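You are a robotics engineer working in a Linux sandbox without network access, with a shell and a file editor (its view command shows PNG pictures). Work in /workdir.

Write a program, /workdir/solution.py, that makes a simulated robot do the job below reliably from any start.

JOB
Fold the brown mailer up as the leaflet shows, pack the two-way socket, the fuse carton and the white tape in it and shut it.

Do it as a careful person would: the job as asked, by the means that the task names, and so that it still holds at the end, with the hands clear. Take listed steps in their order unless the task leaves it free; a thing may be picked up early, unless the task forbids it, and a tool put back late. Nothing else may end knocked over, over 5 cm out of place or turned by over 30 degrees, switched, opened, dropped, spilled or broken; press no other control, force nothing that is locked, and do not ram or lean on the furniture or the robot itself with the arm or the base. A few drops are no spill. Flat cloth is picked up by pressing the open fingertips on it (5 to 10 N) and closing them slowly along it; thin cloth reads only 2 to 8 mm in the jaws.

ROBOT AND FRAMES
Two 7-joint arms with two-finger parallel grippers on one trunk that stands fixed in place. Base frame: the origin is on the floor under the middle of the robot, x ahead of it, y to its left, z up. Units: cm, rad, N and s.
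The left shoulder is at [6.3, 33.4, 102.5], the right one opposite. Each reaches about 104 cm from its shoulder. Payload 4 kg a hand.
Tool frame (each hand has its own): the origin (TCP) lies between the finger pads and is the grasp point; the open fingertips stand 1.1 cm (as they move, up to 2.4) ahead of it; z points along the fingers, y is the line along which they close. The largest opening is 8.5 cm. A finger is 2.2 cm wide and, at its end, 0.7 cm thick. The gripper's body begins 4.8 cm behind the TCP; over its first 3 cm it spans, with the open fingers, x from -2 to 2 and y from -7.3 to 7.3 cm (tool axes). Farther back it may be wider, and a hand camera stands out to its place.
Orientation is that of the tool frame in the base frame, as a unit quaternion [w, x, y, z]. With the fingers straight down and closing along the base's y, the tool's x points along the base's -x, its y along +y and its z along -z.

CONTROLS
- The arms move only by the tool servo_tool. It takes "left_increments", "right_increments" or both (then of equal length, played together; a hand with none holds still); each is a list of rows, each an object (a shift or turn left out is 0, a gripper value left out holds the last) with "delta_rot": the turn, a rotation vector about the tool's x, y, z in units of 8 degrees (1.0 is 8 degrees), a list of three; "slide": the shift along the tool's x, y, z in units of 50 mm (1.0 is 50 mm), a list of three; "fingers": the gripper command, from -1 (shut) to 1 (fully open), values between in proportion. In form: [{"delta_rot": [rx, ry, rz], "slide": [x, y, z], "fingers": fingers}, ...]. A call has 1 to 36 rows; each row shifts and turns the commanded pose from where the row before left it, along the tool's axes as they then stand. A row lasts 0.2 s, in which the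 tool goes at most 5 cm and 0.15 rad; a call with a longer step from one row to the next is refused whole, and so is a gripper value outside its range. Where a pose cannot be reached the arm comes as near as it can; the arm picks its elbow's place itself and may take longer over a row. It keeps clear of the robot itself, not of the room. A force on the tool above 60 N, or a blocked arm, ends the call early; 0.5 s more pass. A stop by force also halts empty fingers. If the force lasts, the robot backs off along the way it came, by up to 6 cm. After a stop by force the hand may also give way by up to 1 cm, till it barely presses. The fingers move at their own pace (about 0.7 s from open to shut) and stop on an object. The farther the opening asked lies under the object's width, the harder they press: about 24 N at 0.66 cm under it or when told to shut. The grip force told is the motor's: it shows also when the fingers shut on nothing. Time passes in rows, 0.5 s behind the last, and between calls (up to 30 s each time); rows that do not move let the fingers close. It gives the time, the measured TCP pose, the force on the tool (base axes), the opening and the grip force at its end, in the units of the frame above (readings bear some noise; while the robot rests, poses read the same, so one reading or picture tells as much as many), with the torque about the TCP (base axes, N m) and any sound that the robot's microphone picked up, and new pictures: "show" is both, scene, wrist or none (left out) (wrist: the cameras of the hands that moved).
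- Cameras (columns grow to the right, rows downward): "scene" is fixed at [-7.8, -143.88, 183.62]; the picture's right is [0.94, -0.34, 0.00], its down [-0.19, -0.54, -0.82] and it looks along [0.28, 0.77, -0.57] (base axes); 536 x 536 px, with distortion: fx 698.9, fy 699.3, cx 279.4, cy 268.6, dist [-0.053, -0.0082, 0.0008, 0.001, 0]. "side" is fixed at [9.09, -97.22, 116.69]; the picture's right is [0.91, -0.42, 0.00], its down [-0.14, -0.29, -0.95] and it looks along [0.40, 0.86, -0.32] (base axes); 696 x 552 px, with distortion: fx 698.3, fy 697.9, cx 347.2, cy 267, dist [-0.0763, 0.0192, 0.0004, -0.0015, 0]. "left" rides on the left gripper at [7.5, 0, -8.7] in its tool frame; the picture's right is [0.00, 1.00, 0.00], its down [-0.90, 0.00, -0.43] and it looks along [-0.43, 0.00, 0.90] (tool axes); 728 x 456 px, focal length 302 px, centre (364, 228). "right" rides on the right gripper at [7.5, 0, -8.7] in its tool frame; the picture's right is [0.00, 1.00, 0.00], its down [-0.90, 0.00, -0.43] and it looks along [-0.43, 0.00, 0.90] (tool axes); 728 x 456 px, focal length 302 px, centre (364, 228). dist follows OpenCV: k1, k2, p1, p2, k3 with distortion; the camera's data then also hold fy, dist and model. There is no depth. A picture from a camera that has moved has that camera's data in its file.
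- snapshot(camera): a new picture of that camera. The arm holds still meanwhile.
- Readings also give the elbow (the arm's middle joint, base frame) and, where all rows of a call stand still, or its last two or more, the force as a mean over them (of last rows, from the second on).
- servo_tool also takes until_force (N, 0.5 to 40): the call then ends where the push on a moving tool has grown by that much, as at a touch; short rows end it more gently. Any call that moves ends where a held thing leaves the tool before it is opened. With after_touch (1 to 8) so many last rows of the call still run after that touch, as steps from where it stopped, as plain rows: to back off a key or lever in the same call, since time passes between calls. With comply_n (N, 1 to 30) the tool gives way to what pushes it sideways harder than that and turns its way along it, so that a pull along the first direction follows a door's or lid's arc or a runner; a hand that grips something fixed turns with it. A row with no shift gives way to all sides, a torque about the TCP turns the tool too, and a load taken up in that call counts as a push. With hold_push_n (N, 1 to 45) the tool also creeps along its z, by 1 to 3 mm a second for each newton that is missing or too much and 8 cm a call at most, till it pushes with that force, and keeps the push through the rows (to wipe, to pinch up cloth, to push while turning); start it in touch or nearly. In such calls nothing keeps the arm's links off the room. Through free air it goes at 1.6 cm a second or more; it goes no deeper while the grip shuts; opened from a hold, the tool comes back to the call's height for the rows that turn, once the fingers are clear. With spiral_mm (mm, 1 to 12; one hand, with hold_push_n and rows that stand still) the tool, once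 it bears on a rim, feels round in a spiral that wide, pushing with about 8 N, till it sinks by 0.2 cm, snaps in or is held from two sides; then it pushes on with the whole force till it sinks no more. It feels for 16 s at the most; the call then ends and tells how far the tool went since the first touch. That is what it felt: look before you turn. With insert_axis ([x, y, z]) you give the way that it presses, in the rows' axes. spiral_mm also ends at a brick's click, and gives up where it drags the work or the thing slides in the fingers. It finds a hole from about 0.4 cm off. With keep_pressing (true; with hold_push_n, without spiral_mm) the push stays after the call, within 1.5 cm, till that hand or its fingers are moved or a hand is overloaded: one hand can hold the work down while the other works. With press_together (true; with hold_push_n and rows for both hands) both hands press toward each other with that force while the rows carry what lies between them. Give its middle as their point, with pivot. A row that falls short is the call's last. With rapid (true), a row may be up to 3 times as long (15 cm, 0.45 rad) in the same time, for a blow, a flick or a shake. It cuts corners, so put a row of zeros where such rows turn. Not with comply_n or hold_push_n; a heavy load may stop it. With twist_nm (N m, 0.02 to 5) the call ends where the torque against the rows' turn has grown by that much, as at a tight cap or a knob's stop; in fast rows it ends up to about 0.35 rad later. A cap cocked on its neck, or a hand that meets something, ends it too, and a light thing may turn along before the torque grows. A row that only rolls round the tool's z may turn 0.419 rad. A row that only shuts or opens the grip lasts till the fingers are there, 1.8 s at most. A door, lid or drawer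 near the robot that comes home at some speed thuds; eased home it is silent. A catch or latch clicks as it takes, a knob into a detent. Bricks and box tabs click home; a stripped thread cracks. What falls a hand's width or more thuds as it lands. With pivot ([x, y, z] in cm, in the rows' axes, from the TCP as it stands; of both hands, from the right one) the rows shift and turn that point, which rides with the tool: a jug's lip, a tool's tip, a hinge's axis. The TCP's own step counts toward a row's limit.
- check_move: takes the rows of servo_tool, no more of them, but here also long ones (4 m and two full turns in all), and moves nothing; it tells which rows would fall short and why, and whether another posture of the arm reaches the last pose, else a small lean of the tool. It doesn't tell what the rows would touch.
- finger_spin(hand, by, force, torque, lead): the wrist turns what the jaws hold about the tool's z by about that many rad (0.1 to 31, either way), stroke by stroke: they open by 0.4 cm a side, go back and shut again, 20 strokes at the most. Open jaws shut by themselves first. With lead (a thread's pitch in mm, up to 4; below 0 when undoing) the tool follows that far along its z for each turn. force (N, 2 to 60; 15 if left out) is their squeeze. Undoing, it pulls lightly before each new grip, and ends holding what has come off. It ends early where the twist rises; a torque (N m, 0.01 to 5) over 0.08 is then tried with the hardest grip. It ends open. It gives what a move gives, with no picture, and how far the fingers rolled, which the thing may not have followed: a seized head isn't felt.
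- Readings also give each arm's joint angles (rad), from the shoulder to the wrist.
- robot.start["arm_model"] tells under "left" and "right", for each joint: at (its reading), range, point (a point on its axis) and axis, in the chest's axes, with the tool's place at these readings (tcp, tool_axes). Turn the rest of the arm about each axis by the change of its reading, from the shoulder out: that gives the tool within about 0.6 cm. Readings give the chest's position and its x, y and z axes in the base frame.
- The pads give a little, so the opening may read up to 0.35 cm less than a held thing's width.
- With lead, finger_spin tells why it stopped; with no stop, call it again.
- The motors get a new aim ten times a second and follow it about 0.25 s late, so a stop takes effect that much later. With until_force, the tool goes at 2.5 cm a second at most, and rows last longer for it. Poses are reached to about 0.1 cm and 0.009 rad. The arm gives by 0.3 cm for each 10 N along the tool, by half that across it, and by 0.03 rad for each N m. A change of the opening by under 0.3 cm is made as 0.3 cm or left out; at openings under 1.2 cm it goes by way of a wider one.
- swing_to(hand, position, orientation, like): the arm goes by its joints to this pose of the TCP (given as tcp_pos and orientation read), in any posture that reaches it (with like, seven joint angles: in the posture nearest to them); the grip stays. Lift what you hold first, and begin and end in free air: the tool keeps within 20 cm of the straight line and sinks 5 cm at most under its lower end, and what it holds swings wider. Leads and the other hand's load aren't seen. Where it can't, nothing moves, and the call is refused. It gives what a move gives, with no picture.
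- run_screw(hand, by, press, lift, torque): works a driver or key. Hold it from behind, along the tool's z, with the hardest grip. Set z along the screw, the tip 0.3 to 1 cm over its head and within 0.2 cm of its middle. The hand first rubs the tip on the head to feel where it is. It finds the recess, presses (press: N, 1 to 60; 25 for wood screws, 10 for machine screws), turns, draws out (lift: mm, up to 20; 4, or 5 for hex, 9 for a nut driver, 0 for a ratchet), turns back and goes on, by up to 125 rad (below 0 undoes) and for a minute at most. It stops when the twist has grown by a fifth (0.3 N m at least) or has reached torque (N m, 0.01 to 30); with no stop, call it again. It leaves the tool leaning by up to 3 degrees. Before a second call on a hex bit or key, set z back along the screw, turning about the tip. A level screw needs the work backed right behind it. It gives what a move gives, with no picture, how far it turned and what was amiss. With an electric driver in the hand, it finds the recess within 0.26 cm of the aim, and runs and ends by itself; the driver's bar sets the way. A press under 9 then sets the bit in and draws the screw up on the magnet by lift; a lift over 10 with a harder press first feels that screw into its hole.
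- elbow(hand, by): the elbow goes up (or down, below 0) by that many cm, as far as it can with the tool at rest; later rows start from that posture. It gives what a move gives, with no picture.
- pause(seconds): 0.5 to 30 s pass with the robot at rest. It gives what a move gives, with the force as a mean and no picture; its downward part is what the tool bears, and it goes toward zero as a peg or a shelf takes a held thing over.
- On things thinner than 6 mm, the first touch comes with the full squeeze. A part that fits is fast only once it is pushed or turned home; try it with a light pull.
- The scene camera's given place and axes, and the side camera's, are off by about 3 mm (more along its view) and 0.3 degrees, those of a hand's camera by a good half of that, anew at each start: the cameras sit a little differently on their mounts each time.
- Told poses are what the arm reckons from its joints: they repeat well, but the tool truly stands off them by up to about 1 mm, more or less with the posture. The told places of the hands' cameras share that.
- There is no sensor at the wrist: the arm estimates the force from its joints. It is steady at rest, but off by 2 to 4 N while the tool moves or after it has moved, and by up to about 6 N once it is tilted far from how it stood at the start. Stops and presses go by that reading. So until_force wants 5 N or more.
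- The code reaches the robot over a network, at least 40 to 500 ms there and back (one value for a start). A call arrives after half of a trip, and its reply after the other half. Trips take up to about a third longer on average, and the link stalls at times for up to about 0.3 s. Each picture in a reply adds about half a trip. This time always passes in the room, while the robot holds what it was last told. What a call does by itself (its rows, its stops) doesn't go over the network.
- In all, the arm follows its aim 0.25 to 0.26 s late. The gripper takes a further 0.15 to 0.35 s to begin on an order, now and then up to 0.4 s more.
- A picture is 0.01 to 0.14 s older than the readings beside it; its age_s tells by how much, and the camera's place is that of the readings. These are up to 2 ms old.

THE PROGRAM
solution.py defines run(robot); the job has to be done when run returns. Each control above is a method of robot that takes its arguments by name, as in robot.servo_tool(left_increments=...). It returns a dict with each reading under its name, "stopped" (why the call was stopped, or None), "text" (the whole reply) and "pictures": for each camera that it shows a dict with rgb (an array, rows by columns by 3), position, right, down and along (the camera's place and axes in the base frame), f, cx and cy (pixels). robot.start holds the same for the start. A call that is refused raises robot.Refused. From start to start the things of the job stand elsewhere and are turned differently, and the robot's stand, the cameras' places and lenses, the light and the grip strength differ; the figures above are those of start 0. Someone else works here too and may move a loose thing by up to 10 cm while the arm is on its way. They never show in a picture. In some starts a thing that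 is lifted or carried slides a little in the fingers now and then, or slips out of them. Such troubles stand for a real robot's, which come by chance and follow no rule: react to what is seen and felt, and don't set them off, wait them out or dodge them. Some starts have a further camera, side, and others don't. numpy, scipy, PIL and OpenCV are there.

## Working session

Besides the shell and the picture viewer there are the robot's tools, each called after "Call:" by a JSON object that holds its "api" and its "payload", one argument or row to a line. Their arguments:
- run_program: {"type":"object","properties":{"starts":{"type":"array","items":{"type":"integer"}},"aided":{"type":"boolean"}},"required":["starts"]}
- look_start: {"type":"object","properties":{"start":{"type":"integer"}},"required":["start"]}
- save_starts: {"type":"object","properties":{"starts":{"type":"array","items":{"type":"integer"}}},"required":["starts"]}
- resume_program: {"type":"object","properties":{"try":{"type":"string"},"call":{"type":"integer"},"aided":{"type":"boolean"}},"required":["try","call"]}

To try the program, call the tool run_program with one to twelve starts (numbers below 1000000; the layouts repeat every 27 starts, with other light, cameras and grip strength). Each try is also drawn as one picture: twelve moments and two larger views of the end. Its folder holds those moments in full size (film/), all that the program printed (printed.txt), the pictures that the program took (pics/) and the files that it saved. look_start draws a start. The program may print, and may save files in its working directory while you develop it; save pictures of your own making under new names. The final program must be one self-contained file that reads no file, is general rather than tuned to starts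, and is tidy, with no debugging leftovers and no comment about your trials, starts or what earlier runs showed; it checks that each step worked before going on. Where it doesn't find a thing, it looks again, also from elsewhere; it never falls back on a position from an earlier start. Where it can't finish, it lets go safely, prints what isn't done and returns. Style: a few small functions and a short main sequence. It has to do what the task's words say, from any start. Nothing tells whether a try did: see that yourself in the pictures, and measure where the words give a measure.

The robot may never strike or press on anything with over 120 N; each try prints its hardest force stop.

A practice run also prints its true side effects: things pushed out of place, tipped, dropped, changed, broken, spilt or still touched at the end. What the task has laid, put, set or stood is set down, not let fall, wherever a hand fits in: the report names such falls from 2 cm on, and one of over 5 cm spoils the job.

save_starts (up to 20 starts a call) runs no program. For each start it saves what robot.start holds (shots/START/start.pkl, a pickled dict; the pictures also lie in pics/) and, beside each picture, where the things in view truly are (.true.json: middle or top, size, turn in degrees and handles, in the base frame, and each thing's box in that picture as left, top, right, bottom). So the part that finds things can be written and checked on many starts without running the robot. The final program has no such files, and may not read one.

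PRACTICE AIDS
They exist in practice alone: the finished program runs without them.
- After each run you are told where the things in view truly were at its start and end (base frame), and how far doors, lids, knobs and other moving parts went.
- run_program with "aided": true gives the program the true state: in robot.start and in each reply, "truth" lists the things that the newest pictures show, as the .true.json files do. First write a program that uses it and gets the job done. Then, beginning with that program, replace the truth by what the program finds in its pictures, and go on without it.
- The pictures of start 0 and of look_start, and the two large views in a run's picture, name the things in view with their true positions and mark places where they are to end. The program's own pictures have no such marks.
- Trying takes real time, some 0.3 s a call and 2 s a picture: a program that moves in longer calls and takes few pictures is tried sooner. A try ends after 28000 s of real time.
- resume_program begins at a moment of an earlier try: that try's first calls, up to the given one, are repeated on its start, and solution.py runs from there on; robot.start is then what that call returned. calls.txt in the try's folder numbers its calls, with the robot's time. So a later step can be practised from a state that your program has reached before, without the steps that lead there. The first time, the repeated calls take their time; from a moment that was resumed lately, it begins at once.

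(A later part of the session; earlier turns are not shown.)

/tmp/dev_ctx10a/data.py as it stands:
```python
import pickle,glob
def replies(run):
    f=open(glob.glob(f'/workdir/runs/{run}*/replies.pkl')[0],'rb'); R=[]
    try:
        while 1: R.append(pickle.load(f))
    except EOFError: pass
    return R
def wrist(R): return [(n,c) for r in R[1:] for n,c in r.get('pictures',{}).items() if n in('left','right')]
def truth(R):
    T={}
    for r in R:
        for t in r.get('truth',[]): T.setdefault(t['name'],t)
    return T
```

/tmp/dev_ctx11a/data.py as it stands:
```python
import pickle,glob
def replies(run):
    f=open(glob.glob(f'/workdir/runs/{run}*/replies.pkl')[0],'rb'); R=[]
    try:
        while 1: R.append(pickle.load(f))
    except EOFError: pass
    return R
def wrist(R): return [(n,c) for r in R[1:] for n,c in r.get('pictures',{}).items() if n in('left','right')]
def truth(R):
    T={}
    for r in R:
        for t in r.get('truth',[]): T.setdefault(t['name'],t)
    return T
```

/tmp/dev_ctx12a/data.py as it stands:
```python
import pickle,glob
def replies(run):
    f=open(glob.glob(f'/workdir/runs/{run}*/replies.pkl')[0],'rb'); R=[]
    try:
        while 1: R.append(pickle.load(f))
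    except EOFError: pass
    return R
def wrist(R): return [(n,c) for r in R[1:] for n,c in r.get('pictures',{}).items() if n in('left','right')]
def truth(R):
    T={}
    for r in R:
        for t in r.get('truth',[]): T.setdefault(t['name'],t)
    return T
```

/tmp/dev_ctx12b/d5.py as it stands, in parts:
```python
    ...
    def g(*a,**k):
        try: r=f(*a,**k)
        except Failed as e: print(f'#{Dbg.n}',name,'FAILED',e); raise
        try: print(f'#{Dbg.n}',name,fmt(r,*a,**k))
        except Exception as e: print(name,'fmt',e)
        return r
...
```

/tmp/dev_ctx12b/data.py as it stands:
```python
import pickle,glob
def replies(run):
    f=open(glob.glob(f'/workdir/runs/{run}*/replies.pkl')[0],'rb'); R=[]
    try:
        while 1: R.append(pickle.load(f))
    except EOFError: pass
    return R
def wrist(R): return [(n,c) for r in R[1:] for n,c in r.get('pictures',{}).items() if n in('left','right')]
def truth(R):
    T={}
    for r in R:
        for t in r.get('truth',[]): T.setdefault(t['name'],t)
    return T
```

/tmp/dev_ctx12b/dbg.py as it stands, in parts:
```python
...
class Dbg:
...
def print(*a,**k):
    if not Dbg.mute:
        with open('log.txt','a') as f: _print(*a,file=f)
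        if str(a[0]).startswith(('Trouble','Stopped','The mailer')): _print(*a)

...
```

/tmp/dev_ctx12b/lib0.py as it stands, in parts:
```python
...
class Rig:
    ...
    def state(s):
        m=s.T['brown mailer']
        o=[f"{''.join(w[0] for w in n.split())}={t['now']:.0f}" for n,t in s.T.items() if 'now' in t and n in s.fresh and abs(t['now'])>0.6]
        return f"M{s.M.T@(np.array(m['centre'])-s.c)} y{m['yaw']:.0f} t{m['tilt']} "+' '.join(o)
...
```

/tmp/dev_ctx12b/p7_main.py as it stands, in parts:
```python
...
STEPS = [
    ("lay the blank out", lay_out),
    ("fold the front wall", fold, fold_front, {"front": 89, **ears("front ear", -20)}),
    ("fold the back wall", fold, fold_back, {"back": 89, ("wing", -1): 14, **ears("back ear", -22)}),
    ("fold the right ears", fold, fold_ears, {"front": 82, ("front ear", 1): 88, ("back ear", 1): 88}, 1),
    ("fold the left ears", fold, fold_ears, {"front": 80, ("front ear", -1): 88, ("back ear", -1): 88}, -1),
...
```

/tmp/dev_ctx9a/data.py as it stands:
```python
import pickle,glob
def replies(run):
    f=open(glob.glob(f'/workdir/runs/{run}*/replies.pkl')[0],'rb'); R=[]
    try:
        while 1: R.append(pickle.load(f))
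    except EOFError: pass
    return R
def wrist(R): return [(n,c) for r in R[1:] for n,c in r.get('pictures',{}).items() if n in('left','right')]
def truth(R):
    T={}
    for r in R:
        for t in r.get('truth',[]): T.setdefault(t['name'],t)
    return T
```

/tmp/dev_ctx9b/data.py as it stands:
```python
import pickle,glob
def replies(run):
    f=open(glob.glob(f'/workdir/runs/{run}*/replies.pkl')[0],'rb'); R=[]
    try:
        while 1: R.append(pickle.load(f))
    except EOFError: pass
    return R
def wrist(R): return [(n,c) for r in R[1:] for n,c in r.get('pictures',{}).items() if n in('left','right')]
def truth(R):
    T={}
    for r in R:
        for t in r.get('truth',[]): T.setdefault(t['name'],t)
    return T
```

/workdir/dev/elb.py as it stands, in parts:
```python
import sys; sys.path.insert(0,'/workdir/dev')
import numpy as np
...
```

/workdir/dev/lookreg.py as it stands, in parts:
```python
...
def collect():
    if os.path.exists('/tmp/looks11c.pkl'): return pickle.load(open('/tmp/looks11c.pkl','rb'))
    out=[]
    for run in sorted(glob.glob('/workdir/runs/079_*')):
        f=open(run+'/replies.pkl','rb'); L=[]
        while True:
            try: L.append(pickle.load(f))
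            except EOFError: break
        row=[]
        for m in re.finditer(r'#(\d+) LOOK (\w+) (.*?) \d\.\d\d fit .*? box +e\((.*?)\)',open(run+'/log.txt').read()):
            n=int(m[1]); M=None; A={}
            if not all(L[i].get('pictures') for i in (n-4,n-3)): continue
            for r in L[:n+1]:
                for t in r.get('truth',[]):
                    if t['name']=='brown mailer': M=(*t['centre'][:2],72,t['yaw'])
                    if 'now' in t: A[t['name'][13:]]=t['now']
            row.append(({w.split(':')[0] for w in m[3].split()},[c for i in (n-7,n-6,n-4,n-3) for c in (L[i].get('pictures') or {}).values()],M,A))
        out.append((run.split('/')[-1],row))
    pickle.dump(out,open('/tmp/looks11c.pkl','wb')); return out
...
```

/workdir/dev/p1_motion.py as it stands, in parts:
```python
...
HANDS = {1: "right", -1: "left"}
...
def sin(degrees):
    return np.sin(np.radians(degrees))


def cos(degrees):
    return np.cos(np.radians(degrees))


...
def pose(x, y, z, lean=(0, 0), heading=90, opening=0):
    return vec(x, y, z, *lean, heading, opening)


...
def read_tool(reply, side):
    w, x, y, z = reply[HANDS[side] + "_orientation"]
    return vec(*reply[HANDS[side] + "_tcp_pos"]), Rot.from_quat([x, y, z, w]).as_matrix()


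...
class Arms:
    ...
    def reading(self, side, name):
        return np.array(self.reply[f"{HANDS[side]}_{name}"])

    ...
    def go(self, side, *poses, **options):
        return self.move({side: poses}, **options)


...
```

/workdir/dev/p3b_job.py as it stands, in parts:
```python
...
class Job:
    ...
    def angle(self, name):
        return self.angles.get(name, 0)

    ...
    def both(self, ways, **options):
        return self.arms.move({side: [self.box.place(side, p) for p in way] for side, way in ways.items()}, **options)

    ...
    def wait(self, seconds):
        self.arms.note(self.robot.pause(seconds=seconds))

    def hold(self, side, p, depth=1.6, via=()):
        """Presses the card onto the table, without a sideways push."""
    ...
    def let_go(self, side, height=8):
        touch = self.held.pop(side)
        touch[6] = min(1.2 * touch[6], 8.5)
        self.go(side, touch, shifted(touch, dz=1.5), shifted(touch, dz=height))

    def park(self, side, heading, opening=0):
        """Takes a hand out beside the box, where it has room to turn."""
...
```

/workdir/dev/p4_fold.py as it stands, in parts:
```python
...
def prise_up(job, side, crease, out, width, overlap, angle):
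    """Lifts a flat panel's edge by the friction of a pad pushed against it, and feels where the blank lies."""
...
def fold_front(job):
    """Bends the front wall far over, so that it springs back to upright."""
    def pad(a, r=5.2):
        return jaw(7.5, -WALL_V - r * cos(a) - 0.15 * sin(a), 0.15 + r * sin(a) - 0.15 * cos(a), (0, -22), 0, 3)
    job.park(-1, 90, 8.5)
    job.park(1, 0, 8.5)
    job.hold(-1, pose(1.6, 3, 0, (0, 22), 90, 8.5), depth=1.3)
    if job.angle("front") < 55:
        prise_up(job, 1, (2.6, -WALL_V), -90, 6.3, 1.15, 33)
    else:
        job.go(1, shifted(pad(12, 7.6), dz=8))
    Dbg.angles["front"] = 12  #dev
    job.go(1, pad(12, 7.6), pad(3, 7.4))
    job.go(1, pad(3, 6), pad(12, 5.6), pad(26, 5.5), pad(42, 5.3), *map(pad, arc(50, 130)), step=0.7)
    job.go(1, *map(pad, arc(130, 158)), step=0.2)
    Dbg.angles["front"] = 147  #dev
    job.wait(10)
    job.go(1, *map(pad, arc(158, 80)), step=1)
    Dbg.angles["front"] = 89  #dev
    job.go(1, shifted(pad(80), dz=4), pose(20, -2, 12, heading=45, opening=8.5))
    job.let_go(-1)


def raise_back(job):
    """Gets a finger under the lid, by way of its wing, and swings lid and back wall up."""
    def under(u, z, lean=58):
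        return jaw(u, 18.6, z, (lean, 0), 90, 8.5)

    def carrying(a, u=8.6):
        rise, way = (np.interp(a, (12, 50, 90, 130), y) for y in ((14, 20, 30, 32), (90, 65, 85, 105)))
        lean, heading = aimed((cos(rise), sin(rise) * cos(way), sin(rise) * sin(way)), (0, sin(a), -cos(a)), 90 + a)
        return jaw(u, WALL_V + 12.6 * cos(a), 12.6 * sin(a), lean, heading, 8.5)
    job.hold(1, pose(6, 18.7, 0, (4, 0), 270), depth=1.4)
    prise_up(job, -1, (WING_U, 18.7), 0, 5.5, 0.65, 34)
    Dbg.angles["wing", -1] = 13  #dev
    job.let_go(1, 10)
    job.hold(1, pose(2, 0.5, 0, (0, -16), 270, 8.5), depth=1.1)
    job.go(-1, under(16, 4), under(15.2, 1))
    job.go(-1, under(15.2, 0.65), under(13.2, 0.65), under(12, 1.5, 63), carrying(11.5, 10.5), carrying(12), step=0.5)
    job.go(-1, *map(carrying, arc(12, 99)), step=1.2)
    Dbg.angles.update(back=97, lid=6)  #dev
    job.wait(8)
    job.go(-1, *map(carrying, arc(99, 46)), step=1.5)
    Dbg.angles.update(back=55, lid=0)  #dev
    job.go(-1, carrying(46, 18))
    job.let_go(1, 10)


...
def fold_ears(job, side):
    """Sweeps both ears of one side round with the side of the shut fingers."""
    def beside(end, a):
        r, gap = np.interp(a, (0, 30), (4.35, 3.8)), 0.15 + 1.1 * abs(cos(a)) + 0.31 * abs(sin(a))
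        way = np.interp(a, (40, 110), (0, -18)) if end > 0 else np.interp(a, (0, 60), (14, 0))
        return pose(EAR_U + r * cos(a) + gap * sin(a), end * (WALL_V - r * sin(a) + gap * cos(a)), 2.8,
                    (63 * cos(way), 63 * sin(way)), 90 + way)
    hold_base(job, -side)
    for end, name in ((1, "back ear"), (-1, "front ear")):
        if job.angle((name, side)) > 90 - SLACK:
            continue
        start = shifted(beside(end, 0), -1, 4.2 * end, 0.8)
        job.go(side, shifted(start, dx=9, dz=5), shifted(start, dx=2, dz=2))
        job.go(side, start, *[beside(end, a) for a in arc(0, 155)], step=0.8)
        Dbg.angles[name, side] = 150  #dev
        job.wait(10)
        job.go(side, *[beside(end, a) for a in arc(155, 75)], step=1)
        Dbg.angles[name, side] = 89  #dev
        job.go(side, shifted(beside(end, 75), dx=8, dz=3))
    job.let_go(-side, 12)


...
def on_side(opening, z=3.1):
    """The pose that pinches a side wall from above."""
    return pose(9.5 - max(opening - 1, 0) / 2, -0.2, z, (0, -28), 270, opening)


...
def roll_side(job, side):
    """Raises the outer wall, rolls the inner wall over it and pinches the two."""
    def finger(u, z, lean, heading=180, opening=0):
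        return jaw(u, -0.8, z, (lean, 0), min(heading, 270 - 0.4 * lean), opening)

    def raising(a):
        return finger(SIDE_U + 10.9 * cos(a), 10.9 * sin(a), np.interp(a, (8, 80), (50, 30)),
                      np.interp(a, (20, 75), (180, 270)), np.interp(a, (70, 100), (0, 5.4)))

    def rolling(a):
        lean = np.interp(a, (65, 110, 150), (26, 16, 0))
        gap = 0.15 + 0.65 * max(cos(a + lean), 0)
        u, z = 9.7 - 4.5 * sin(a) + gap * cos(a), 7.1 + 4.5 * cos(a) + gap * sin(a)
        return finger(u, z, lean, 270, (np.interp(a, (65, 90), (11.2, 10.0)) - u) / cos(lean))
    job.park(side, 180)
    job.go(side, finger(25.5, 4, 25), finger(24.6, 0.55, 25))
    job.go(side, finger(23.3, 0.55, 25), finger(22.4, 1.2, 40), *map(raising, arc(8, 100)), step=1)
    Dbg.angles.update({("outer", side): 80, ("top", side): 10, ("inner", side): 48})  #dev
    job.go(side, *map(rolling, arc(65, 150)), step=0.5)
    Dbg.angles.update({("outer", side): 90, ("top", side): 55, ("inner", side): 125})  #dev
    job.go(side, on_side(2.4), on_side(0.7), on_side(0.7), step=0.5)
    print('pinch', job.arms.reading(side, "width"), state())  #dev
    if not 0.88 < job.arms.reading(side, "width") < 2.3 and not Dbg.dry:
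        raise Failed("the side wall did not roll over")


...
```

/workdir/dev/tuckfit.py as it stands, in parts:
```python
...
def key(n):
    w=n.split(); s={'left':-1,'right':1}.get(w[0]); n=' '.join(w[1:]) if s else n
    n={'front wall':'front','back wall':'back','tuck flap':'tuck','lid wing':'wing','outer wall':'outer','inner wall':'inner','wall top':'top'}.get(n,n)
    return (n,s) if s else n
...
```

View /workdir/runs/084_start1093/film.png

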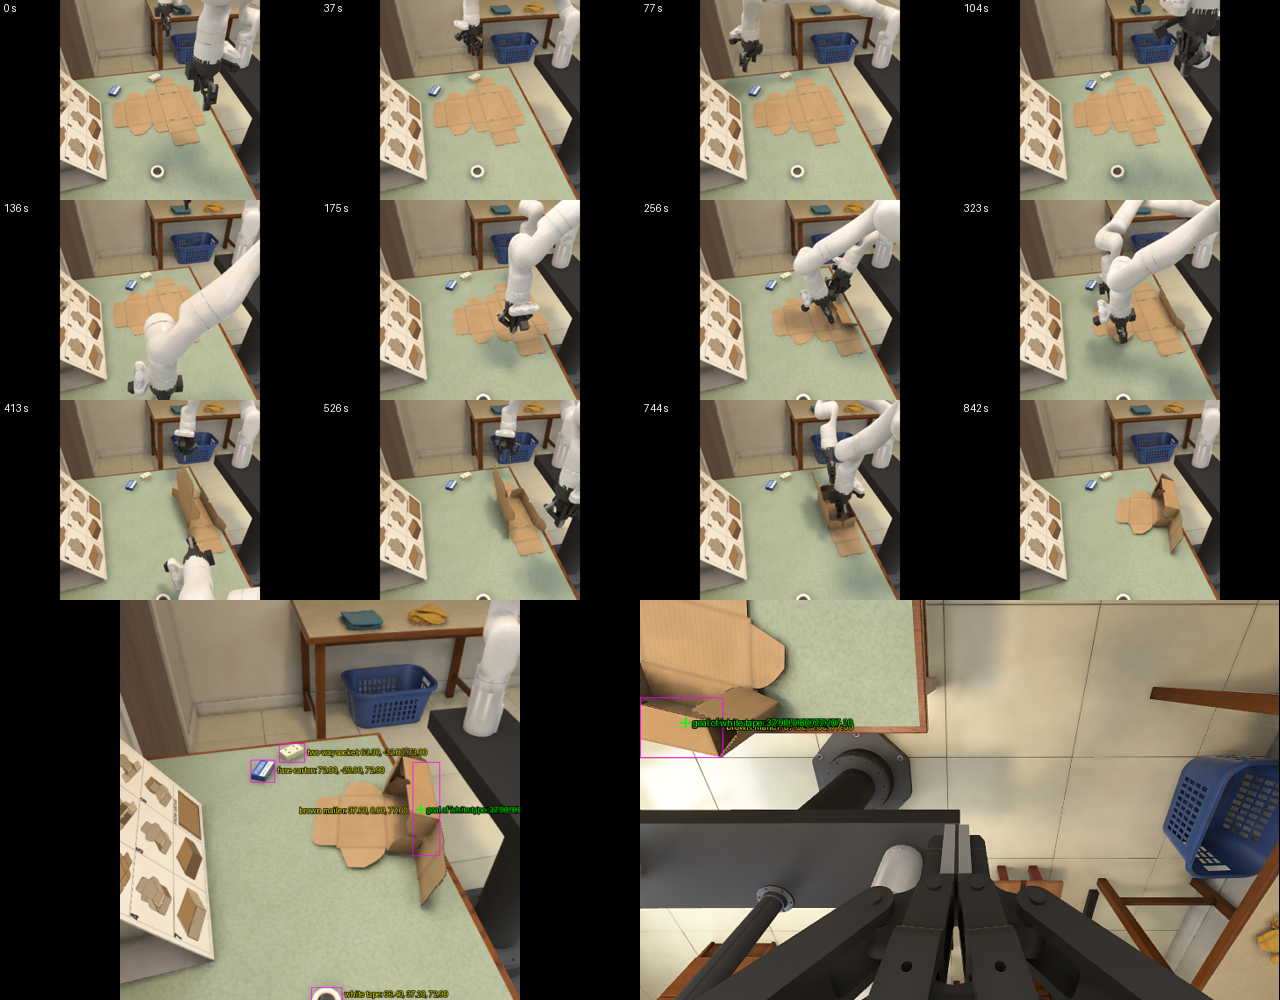

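```bash
cd /workdir; cat > dev/side.py <<'E'
"""side.py RUN side(r/l) : true angles, poses and forces through fold_side"""
import sys,re; sys.path.insert(0,'/workdir/dev')
from data import *
import numpy as np
run,h=sys.argv[1],{'r':'right','l':'left'}[sys.argv[2]]; o={'right':'left','left':'right'}[h]; s=1 if h=='right' else -1
R=replies(run); T={}; out=[]; on=False
for i,r in enumerate(R):
    for t in r.get('truth',[]): T[t['name'].replace('brown mailer ','')]=t
    if h+'_tcp_pos' not in r or 'brown mailer' not in T or h+' outer wall' not in T: continue
    if T[h+' outer wall']['now']>60 and not on: on=i
    if on and i<on+int(sys.argv[3]):
        m=T['brown mailer']; y=np.radians(m['yaw']); A=np.array([[np.cos(y),np.sin(y),0],[-np.sin(y),np.cos(y),0],[0,0,1]])*[[s],[1],[1]]
        if i==on: c=np.r_[m['centre'][:2],72]; A0=A
        f=lambda v:'('+','.join(f'{x:.1f}' for x in v)+')'; g=lambda v:'('+','.join(f'{x:.0f}' for x in v)+')'
        a=lambda n:f"{T[n]['now']:.0f}"
        print(i,'o/t/i',a(h+' outer wall'),a(h+' wall top'),a(h+' inner wall'),'fe/be',a(h+' front ear'),a(h+' back ear'),'f/b',a('front wall'),a('back wall'),'M',f(A0@(np.array(m['centre'])-c)),m['tilt'] or '','|',f(A0@(r[h+'_tcp_pos']-c)),g(A0@r[h+'_force']),f"w{r[h+'_width']:.2f}",'|',f(A0@(r[o+'_tcp_pos']-c)),g(A0@r[o+'_force']),r.get('heard') or '')
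E
python3 dev/side.py 084_start1093 r 24; echo; python3 dev/side.py 084_start1099 r 12; echo; python3 dev/side.py 084_start1102 r 12
```

```text
264 o/t/i 84 8 36 fe/be 90 89 f/b 92 87 M (0.0,0.0,0.1)  | (11.2,-1.3,11.3) (1,1,1) w5.47 | (-2.9,-0.8,2.6) (-3,1,25) 
265 o/t/i 90 12 137 fe/be 90 90 f/b 92 87 M (0.0,0.0,0.1)  | (8.6,-0.7,5.8) (0,1,2) w2.65 | (-2.9,-0.8,2.6) (-3,1,24) 
266 o/t/i 90 34 132 fe/be 90 90 f/b 92 87 M (0.0,0.0,0.1)  | (9.1,-1.3,5.4) (-6,-0,1) w1.73 | (-2.9,-0.7,2.6) (-3,1,24) 
267 o/t/i 90 51 124 fe/be 90 90 f/b 91 88 M (0.1,-0.1,0.1)  | (9.5,-1.2,5.3) (2,2,4) w1.12 | (-3.2,-0.8,12.7) (0,2,1) 
268 o/t/i 90 56 122 fe/be 90 90 f/b 91 88 M (-0.0,-0.1,0.1)  | (9.5,-1.3,5.2) (1,1,2) w1.00 | (-0.1,2.5,12.2) (-2,3,-0) 
269 o/t/i 90 58 121 fe/be 90 90 f/b 91 88 M (0.0,0.0,0.1)  | (9.4,-1.2,5.2) (1,1,1) w0.95 | (7.7,2.4,9.5) (-3,2,0) 
270 o/t/i 90 68 112 fe/be 90 90 f/b 91 88 M (0.0,0.1,0.3) 1 | (9.5,-1.2,5.0) (4,0,10) w0.95 | (7.8,2.4,8.3) (-7,1,20) 
271 o/t/i 90 69 111 fe/be 90 90 f/b 91 88 M (0.0,0.1,0.3) 1 | (9.5,-1.1,4.9) (4,1,10) w0.95 | (7.8,2.4,8.2) (-7,2,20) 
272 o/t/i 90 69 111 fe/be 90 90 f/b 91 88 M (0.0,0.1,0.1)  | (9.5,-1.1,4.9) (2,0,9) w0.93 | (7.7,2.3,9.5) (-1,5,-0) 
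273 o/t/i 90 69 111 fe/be 90 90 f/b 91 88 M (0.0,0.1,0.1)  | (9.5,-1.1,4.9) (2,0,8) w0.93 | (7.3,2.4,9.6) (-1,3,1) 
274 o/t/i 90 69 111 fe/be 90 90 f/b 91 88 M (0.0,0.1,0.2)  | (9.5,-1.1,4.9) (2,1,7) w0.93 | (7.5,2.4,8.3) (-3,2,23) 
275 o/t/i 90 70 110 fe/be 90 90 f/b 91 88 M (0.0,0.1,0.2)  | (9.5,-1.1,4.9) (2,1,7) w0.93 | (7.5,2.4,8.3) (-3,2,22) 
276 o/t/i 90 69 111 fe/be 90 90 f/b 91 88 M (0.0,0.1,0.1)  | (9.4,-1.1,4.9) (2,1,8) w0.93 | (7.3,2.3,9.5) (-4,4,-1) 
277 o/t/i 90 69 111 fe/be 90 90 f/b 91 88 M (0.0,0.1,0.1)  | (9.4,-1.1,4.9) (2,1,8) w0.93 | (7.9,2.4,9.5) (-3,2,0) 
278 o/t/i 90 69 111 fe/be 90 90 f/b 91 88 M (0.0,0.1,0.3) 1 | (9.5,-1.1,4.9) (3,1,7) w0.95 | (8.0,2.4,8.3) (-6,0,22) 
279 o/t/i 90 70 110 fe/be 90 90 f/b 91 88 M (0.0,0.2,0.3) 1 | (9.5,-1.1,4.8) (3,1,7) w0.95 | (8.0,2.4,8.3) (-6,0,22) 
280 o/t/i 90 70 110 fe/be 90 90 f/b 91 88 M (0.0,0.1,0.1)  | (9.5,-1.1,4.8) (2,1,7) w0.93 | (7.9,2.3,9.6) (-2,3,-1) 
281 o/t/i 90 68 112 fe/be 90 90 f/b 91 88 M (0.0,0.1,0.1)  | (9.5,-1.1,4.8) (2,1,7) w0.93 | (-3.9,-2.0,14.5) (-1,2,0) 
282 o/t/i 90 68 112 fe/be 90 90 f/b 91 88 M (0.0,0.1,0.1)  | (9.4,-1.1,4.8) (1,1,6) w0.93 | (-27.1,-2.9,14.5) (-3,2,1) 
283 o/t/i 87 48 99 fe/be 89 89 f/b 91 84 M (1.2,-4.3,5.6) 43 | (9.4,-2.2,12.3) (0,1,1) w3.05 | (-27.1,-2.9,14.5) (-2,3,1) 
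284 o/t/i 52 39 75 fe/be 89 84 f/b 91 84 M (-0.8,-6.8,5.6) 74 | (9.4,-3.2,21.0) (1,3,-1) w4.55 | (-27.1,-2.9,14.5) (-2,3,1) 
285 o/t/i 52 39 75 fe/be 89 84 f/b 91 83 M (-0.8,-6.8,5.6) 74 | (9.4,-3.2,21.0) (1,3,-1) w4.55 | (-27.1,-2.9,23.5) (-1,2,-1) 
286 o/t/i 52 39 75 fe/be 89 84 f/b 91 83 M (-0.8,-6.8,5.6) 74 | (27.0,-2.9,14.3) (1,1,2) w0.00 | (-27.1,-2.9,23.5) (0,3,-1) 
287 o/t/i 52 39 75 fe/be 89 84 f/b 91 83 M (-0.8,-6.8,5.6) 74 | (26.9,-2.9,14.4) (1,1,1) w0.00 | (-27.0,-3.0,14.4) (1,0,2) 

284 o/t/i 79 9 45 fe/be 89 88 f/b 90 88 M (0.0,0.0,0.1)  | (11.3,-1.3,11.3) (2,1,0) w5.42 | (-2.9,-0.9,2.7) (-3,-1,22) 
285 o/t/i 90 9 139 fe/be 90 90 f/b 90 88 M (0.0,0.0,0.1)  | (8.6,-0.7,5.8) (2,0,3) w2.73 | (-2.9,-0.9,2.7) (-3,-1,21) 
286 o/t/i 90 34 132 fe/be 90 90 f/b 90 88 M (0.0,0.1,0.1)  | (9.2,-1.3,5.3) (-6,-1,4) w1.71 | (-2.9,-0.9,2.7) (-3,-1,21) 
287 o/t/i 90 50 125 fe/be 90 90 f/b 90 88 M (-0.0,-0.1,0.1)  | (9.5,-1.3,5.3) (2,-1,4) w1.15 | (-3.1,-0.8,12.7) (-1,-1,-1) 
288 o/t/i 90 56 122 fe/be 90 90 f/b 90 88 M (0.0,0.0,0.2)  | (9.5,-1.3,5.2) (2,-1,3) w1.01 | (-0.1,2.3,12.3) (-0,-2,-2) 
289 o/t/i 90 57 121 fe/be 90 90 f/b 90 88 M (0.0,0.0,0.2)  | (9.5,-1.3,5.2) (1,-0,2) w0.94 | (7.7,2.4,9.5) (-0,-3,-0) 
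290 o/t/i 90 81 100 fe/be 90 90 f/b 90 88 M (-0.1,0.1,0.3) 1 | (9.5,-1.2,5.0) (2,-1,10) w0.94 | (7.8,2.4,8.2) (-3,-5,18) click, click
291 o/t/i 90 81 100 fe/be 90 90 f/b 90 88 M (-0.1,0.1,0.2) 1 | (9.5,-1.2,5.0) (2,-1,9) w0.94 | (7.8,2.4,8.2) (-3,-4,18) 
292 o/t/i 90 81 100 fe/be 90 90 f/b 90 88 M (-0.1,0.1,0.1)  | (9.4,-1.2,4.9) (1,-1,9) w0.94 | (7.6,2.3,9.4) (-0,-2,-2) 
293 o/t/i 90 81 100 fe/be 90 90 f/b 90 88 M (-0.1,0.1,0.1)  | (9.4,-1.2,4.9) (1,-1,9) w0.94 | (-3.9,-2.1,14.3) (-0,0,-2) 
294 o/t/i 90 81 100 fe/be 90 90 f/b 90 88 M (-0.1,0.1,0.1)  | (9.4,-1.2,4.9) (2,-2,9) w0.94 | (-27.0,-3.3,14.4) (-0,-2,-2) 
295 o/t/i 90 80 100 fe/be 90 90 f/b 90 88 M (0.0,0.1,0.1)  | (9.4,-2.3,12.3) (2,1,3) w2.97 | (-27.0,-3.3,14.4) (-0,-2,-1) 

259 o/t/i 77 9 48 fe/be 89 88 f/b 91 87 M (0.0,0.0,0.1)  | (11.3,-1.0,11.2) (3,-1,2) w5.45 | (-2.9,-0.5,2.7) (-3,1,20) 
260 o/t/i 90 8 141 fe/be 90 90 f/b 90 87 M (0.0,0.0,0.1)  | (8.7,-0.5,5.8) (1,0,2) w2.59 | (-2.9,-0.5,2.7) (-2,1,20) 
261 o/t/i 90 52 125 fe/be 90 90 f/b 91 87 M (-0.0,0.1,0.1)  | (9.5,-1.0,5.3) (-3,-2,1) w1.08 | (-2.9,-0.5,2.7) (-2,1,20) 
262 o/t/i 90 59 120 fe/be 90 90 f/b 91 87 M (0.1,0.2,0.2)  | (9.6,-1.0,5.3) (-1,0,-1) w0.91 | (-3.1,-0.5,12.7) (-1,-1,-1) 
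263 o/t/i 90 60 120 fe/be 90 90 f/b 91 87 M (0.1,0.2,0.2)  | (9.5,-1.0,5.3) (-2,-2,-1) w0.91 | (0.1,2.7,12.3) (1,1,-1) 
264 o/t/i 90 60 120 fe/be 90 90 f/b 91 87 M (-0.0,0.2,0.2)  | (9.5,-1.0,5.3) (-2,-1,-0) w0.91 | (7.7,2.7,9.4) (0,-0,0) 
265 o/t/i 90 80 100 fe/be 90 90 f/b 91 87 M (0.1,0.3,0.2) 1 | (9.6,-0.9,5.0) (2,-4,10) w0.96 | (7.8,2.7,8.2) (-4,-4,21) click, click
266 o/t/i 90 81 100 fe/be 90 90 f/b 91 88 M (0.1,0.3,0.3) 1 | (9.6,-0.9,5.0) (2,-3,10) w0.96 | (7.8,2.7,8.2) (-3,-3,21) 
267 o/t/i 90 81 100 fe/be 90 90 f/b 91 88 M (0.1,0.3,0.1)  | (9.5,-0.9,5.0) (1,-3,9) w0.96 | (7.6,2.6,9.4) (2,0,-1) 
268 o/t/i 90 81 100 fe/be 90 90 f/b 91 88 M (0.1,0.3,0.1)  | (9.5,-0.9,5.0) (-0,-3,9) w0.96 | (-3.8,-1.7,14.3) (1,0,-0) 
269 o/t/i 90 81 100 fe/be 90 90 f/b 91 88 M (0.1,0.3,0.1)  | (9.5,-0.9,5.0) (0,-3,9) w0.96 | (-27.0,-2.8,14.4) (-0,1,-0) 
270 o/t/i 90 80 100 fe/be 90 90 f/b 91 88 M (-0.0,0.3,0.1)  | (9.4,-1.9,12.3) (1,2,-2) w2.95 | (-26.9,-2.7,14.4) (-1,-0,1) 
```

```bash
cd /workdir; cat > dev/tabs.py <<'E'
"""tabs.py GLOB : angles before and after the first press of each side wall"""
import sys,re,glob; sys.path.insert(0,'/workdir/dev')
from data import *
import numpy as np
for d in sorted(sum((glob.glob('/workdir/runs/'+g+'*') for g in sys.argv[1:]),[])):
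    run=d.split('/')[-1]
    try: R=replies(run)
    except Exception: continue
    for h,o in (('right','left'),('left','right')):
        T={}; S=[]
        for i,r in enumerate(R):
            for t in r.get('truth',[]): T[t['name'].replace('brown mailer ','')]=t
            if h+'_tcp_pos' in r and all(h+n in T for n in(' outer wall',' wall top',' inner wall')):
                S.append((i,[T[h+n]['now'] for n in(' outer wall',' wall top',' inner wall')],r))
        on=[k for k,(i,a,r) in enumerate(S) if a[0]>60]
        if not on: continue
        k=on[0]; clicks=[(j-k,r['heard'].count('click') if isinstance(r['heard'],str) else str(r['heard']).count('click')) for j,(i,a,r) in enumerate(S) if k<=j<k+20 and 'click' in str(r.get('heard'))]
        if k+7>=len(S): continue
        f=lambda j:f"{S[j][1][0]:.1f}/{S[j][1][1]:.1f}/{sum(S[j][1])-270:+.1f} w{S[j][2][h+'_width']:.2f} g{S[j][2][h+'_grip_force']:.0f}"
        print(run[:3],run[9:],h[0],f(k+5),'->',f(k+7),f"Fz{S[k+7][2][o+'_force'][2]:.0f} {S[k+7][2][h+'_force'][2]:.0f}",clicks)
E
python3 dev/tabs.py 06 07 08 > /tmp/tabs.txt; wc -l /tmp/tabs.txt; grep -v "\[(6, 2)\]" /tmp/tabs.txt | head -20; echo; grep "^084" /tmp/tabs.txt | head -14
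```

```text
109 /tmp/tabs.txt
062 12 r 90.4/59.6/+0.0 w0.92 g12 -> 89.7/80.1/+0.0 w0.96 g12 Fz19 10 [(7, 2)]
073 19 r 90.4/59.5/-0.1 w0.92 g12 -> 89.8/80.4/+0.2 w0.97 g14 Fz20 12 [(7, 2)]
074 10 l 90.4/59.1/-0.1 w0.93 g12 -> 89.8/79.9/+0.1 w0.96 g14 Fz22 11 [(8, 2)]
079 1097 r 90.4/57.0/-1.0 w0.95 g10 -> 89.7/80.5/+0.0 w0.95 g10 Fz21 6 [(7, 2)]
079 1105 l 90.4/59.4/-0.1 w0.92 g10 -> 89.7/80.8/+0.1 w0.97 g11 Fz21 9 [(7, 2)]
080 1083 r 90.4/59.3/+0.0 w0.92 g17 -> 90.0/80.1/+0.4 w0.97 g19 Fz18 12 [(7, 2)]
080 135 r 90.4/59.3/+0.0 w0.93 g11 -> 89.7/80.6/+0.0 w0.96 g13 Fz15 13 [(7, 2)]
084 1093 r 90.4/58.1/-0.6 w0.95 g8 -> 90.0/69.3/+0.0 w0.95 g8 Fz20 10 []

084 1092 r 90.4/59.1/-0.2 w0.92 g7 -> 89.7/80.8/+0.1 w0.95 g8 Fz19 9 [(6, 2)]
084 1092 l 90.4/59.6/-0.1 w0.92 g8 -> 89.7/80.8/+0.1 w0.95 g8 Fz21 8 [(6, 2)]
084 1093 r 90.4/58.1/-0.6 w0.95 g8 -> 90.0/69.3/+0.0 w0.95 g8 Fz20 10 []
084 1094 r 90.4/59.1/-0.1 w0.91 g9 -> 89.7/80.5/+0.1 w0.95 g10 Fz23 10 [(6, 2)]
084 1094 l 90.4/59.0/-0.1 w0.91 g9 -> 89.7/80.6/+0.0 w0.95 g10 Fz20 9 [(6, 2)]
084 1095 r 90.4/59.8/+0.0 w0.93 g7 -> 89.7/80.2/+0.0 w0.96 g8 Fz20 11 [(6, 2)]
084 1095 l 90.4/59.7/+0.0 w0.93 g7 -> 89.8/80.3/+0.1 w0.96 g8 Fz19 9 [(6, 2)]
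084 1096 r 90.4/59.4/-0.1 w0.92 g12 -> 89.7/80.4/+0.1 w0.97 g13 Fz19 10 [(6, 2)]
084 1096 l 90.4/59.9/+0.0 w0.92 g12 -> 90.0/80.3/+0.3 w0.97 g13 Fz18 12 [(6, 2)]
084 1098 r 90.4/58.0/-0.7 w0.96 g7 -> 89.7/81.4/+0.0 w0.96 g8 Fz21 10 [(6, 2)]
084 1098 l 90.4/56.5/-1.4 w0.99 g9 -> 89.8/82.9/+0.2 w0.96 g8 Fz22 11 [(6, 2)]
084 1099 r 90.4/57.3/-1.0 w0.94 g7 -> 89.7/80.8/+0.0 w0.94 g7 Fz18 9 [(6, 2)]
084 1099 l 90.4/56.2/-1.7 w1.01 g7 -> 89.7/80.5/+0.0 w0.94 g6 Fz19 6 [(6, 2)]
084 1100 r 90.4/55.4/-2.1 w1.05 g8 -> 89.7/80.5/+0.0 w0.96 g6 Fz20 6 [(6, 2)]
```

```bash
cd /workdir; cat > dev/xtab.py <<'E'

def tabstate(job,side,tag):
    h=HANDS[side]; a=[Dbg.T[h+n]['now'] for n in(' outer wall',' wall top',' inner wall')]
    print('TAB',tag,a,round(sum(a)-270,1),'w',job.arms.reading(side,'width'),'F',job.arms.reading(side,'force'),job.arms.reading(-side,'force'),'clicks',job.arms.clicks,state().split(' l')[0])
def fold_side(job, side):
    def pressing(u, z):
        return pose(-u, 2.8, z, (57, -13), 257)
    job.park(side, 90, 8.5)
    job.park(-side, 240)
    job.hold(-side, pose(3.1, -0.8, 0, (0, 0), 270), depth=1.2, via=[pose(3.1, -2, 12, (0, 0), 270)])
    if job.angle(("outer", side)) < 35:
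        prise_up(job, side, (16.5, -0.3), 0, 6.45, 1.15, 56)
    roll_side(job, side)
    job.let_go(-side, 10)
    job.go(-side, pressing(2, 11))
    job.arms.clicks = 0
    job.go(-side, pressing(9.7, 8.2))
    job.both({side: [on_side(0.7, 2.5)], -side: [pressing(9.7, 5.7)]}, step=0.12)
    job.wait(2)
    experiment(job,side,pressing)
    raise SystemExit
STEPS[6]=(*STEPS[6][:2],fold_side,*STEPS[6][3:])
E
cat > dev/xa.py <<'E'
def experiment(job,side,pressing):
    tabstate(job,side,'pressed')
    for o in (1.2,1.6):
        job.go(side,*[on_side(o,2.5)]*5); tabstate(job,side,f'open {o}')
    job.go(-side,pressing(9.7,6.9),step=0.12); tabstate(job,side,'eased')
    job.go(-side,pressing(9.7,5.7),step=0.12); tabstate(job,side,'again')
E
cat dev/xtab.py dev/xa.py > dev/xx.py; R="'084_start1093',271" dev/all xx.py
```

```text
(no output)
```

Call:
{"api": "resume_program", "payload": {
  "try": "runs/084_start1093",
  "call": 271,
  "aided": true
}}

```text
start 1093: the program ran to its end; ended at 799 s after 4 calls; force stops 0; side effects: order box right side is still touched; order box right roll is still touched; order box right inner is still touched; picture: runs/085_start1093/film.png
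truly, at the start (base frame, cm): brown mailer middle [53.1, -6.7, 72.2], turned -88.0 degrees; two-way socket middle [58.7, -30.3, 73.3], turned 30.0 degrees; brown mailer inside top [53.5, -6.7, 72.3], turned -88.0 degrees; fuse carton middle [80.9, -22.6, 72.9], turned -116.0 degrees; white tape middle [66.5, 26.7, 72.9], turned -165.0 degrees; brown mailer right inner wall middle [53.8, -26.6, 72.2], turned to -0.0 degrees (shut 90.0, open 0.0); brown mailer left inner wall middle [52.5, 13.2, 72.2], turned to -0.0 degrees (shut 90.0, open 0.0); brown mailer left wall top middle [52.6, 9.7, 72.2], turned to -0.0 degrees (shut 90.0, open 0.0); brown mailer right wall top middle [53.7, -23.2, 72.2], turned to -0.0 degrees (shut 90.0, open 0.0); brown mailer left outer wall middle [52.7, 6.2, 72.2], turned to -0.0 degrees (shut 90.0, open 0.0); brown mailer right outer wall middle [53.6, -19.7, 72.2], turned to 0.0 degrees (shut 90.0, open 0.0); brown mailer left front ear middle [44.1, 5.0, 72.2], turned to -0.0 degrees (shut 90.0, open 0.0); brown mailer right front ear middle [44.9, -19.0, 72.2], turned to -0.0 degrees (shut 90.0, open 0.0); brown mailer left back ear middle [61.4, 5.5, 72.1], turned to 0.0 degrees (shut 90.0, open 0.0); brown mailer right back ear middle [62.2, -18.4, 72.1], turned to 0.0 degrees (shut 90.0, open 0.0); brown mailer left lid wing middle [70.2, 4.9, 72.1], turned to 0.0 degrees (shut 90.0, open 0.0)
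truly, at the end (base frame, cm): brown mailer middle [44.6, 0.1, 72.2], turned -90.0 degrees; two-way socket middle [63.3, -32.8, 73.0], turned 29.0 degrees; brown mailer inside top [45.0, 0.1, 72.4], turned -90.0 degrees; fuse carton middle [72.0, -26.0, 72.9], turned -117.0 degrees; white tape middle [66.4, 37.2, 72.9], turned -165.0 degrees; brown mailer right inner wall middle [44.7, -8.7, 75.6], turned to 97.2 degrees (shut 90.0, open 0.0); brown mailer right outer wall middle [44.7, -9.8, 75.3], turned to 89.2 degrees (shut 90.0, open 0.0); brown mailer right wall top middle [44.7, -9.6, 78.5], turned to 73.8 degrees (shut 90.0, open 0.0); brown mailer right front ear middle [41.6, -9.5, 75.1], turned to 89.5 degrees (shut 90.0, open 0.0); brown mailer right back ear middle [48.0, -9.5, 75.3], turned to 89.4 degrees (shut 90.0, open 0.0); brown mailer right lid wing middle [52.1, -11.0, 83.8], turned to 0.1 degrees (shut 90.0, open 0.0); brown mailer back wall middle [50.4, 0.1, 75.4], turned to 87.4 degrees (shut 90.0, open 0.0); brown mailer lid middle [52.0, 0.0, 83.8], turned to -12.8 degrees (shut 90.0, open 0.0); brown mailer front wall middle [39.1, 0.0, 75.4], turned to 91.3 degrees (shut 90.0, open 0.0); brown mailer tuck flap middle [54.2, -0.1, 91.8], turned to 0.1 degrees (shut 90.0, open 0.0); brown mailer left back ear middle [47.9, 9.8, 75.4], turned to 85.0 degrees (shut 90.0, open 0.0)
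truly, parts that move: brown mailer right inner wall turns from 90 (shut) to 0 (open) degrees: -0 at the start, -0 to 137.3 on the way, 97.2 at the end; brown mailer left inner wall turns from 90 (shut) to 0 (open) degrees: -0 at the start, -0 to -0 on the way, -0 at the end; brown mailer left wall top turns from 90 (shut) to 0 (open) degrees: -0 at the start, -0 to -0 on the way, -0 at the end; brown mailer right wall top turns from 90 (shut) to 0 (open) degrees: -0 at the start, -0.7 to 73.8 on the way, 73.8 at the end; brown mailer left outer wall turns from 90 (shut) to 0 (open) degrees: -0 at the start, -0 to 0.5 on the way, 0.1 at the end; brown mailer right outer wall turns from 90 (shut) to 0 (open) degrees: 0 at the start, -0.1 to 90.5 on the way, 89.2 at the end; brown mailer left front ear turns from 90 (shut) to 0 (open) degrees: -0 at the start, -51.3 to 150.2 on the way, 88 at the end; brown mailer right front ear turns from 90 (shut) to 0 (open) degrees: -0 at the start, -51.3 to 151.5 on the way, 89.5 at the end
```

```bash
cd /workdir; cat $(ls -d runs/085*)/log.txt | cut -c1-200
```

```text
TAB open 1.2 [89.9, 69.3, 109.5] -1.3 w 1.25 F [ 0.9 -2.5  1.2] [ 3.   6.5 19.1] clicks 0 M(-0.2,0.2) y-1 tilt1 bw=88 fw=91
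TAB open 1.6 [89.9, 69.3, 109.5] -1.3 w 1.68 F [ 3.  -1.4  0.8] [ 3.1  5.9 19. ] clicks 0 M(-0.2,0.2) y-1 tilt1 bw=88 fw=91
TAB eased [89.9, 68.4, 102.7] -9.0 w 1.65 F [ 2.1 -0.3  0.5] [5.2 0.4 4. ] clicks 0 M(-0.3,0.1) y-1 bw=88 fw=91
TAB again [89.2, 73.4, 90.3] -17.1 w 2.6 F [ 2.5 -0.8 -0.7] [ 2.6  5.1 21.1] clicks 0 M(-0.3,0.1) y-1 tilt1 bw=87 fw=91
```

```bash
cd /workdir; ls dev; wc -l dev/p*.py; cat dev/all; cat dev/final; ls runs | tail -20
```

```text
all
d5.py
data.py
dbg.py
dry
ears.py
elb.py
ends.py
ev.py
evset.py
fake.py
final
hist.py
items.py
lg
lib0.py
lid.py
lidlog.py
lk.py
lookreg.py
looks.py
m.png
m2.png
maps.py
mk
mkset.py
offline.py
p0_head.py
p1_motion.py
p2_model.py
p3_see.py
p3b_job.py
p4_fold.py
p4_v1.py
p5_lay.py
p6_pack.py
p6b_lid.py
p7_main.py
prs.py
q.py
regtop.py
rooms.py
sc100.py
sc137.py
sheet.py
show.py
side.py
sl
slip.py
srch.py
summ.py
t1.py
t10.py
t11.py
t12.py
t13.py
t14.py
t2.py
t3.py
t4.py
t5.py
t6.py
t7.py
t8.py
t9.py
tabs.py
tc.py
tuckfit.py
unused.py
vis.py
x171.py
xa.py
xtab.py
xx.py
    1 dev/p0_head.py
  258 dev/p1_motion.py
   51 dev/p2_model.py
  169 dev/p3_see.py
  167 dev/p3b_job.py
  285 dev/p4_fold.py
  201 dev/p4_v1.py
  261 dev/p5_lay.py
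  105 dev/p6_pack.py
   95 dev/p6b_lid.py
   41 dev/p7_main.py
   17 dev/prs.py
 1651 total
#!/bin/bash
/workdir/dev/mk p1_motion.py p2_model.py p3_see.py p3b_job.py p5_lay.py p4_fold.py p6_pack.py p6b_lid.py dbg.py d5.py p7_main.py $1
#!/bin/bash
cd /workdir/dev; cat p0_head.py p1_motion.py p2_model.py p3_see.py p3b_job.py p5_lay.py p4_fold.py p6_pack.py p6b_lid.py p7_main.py | grep -v '#dev$' | sed 's/ and not Dbg.dry//' > ../solution.py
python3 -m py_compile ../solution.py; grep -n 'Dbg' ../solution.py
081_start170
081_start171
081_start172
081_start173
082_start171
083_start1083
083_start171
084_start1092
084_start1093
084_start1094
084_start1095
084_start1096
084_start1098
084_start1099
084_start1100
084_start1101
084_start1102
084_start1103
084_start1104
085_start1093
```

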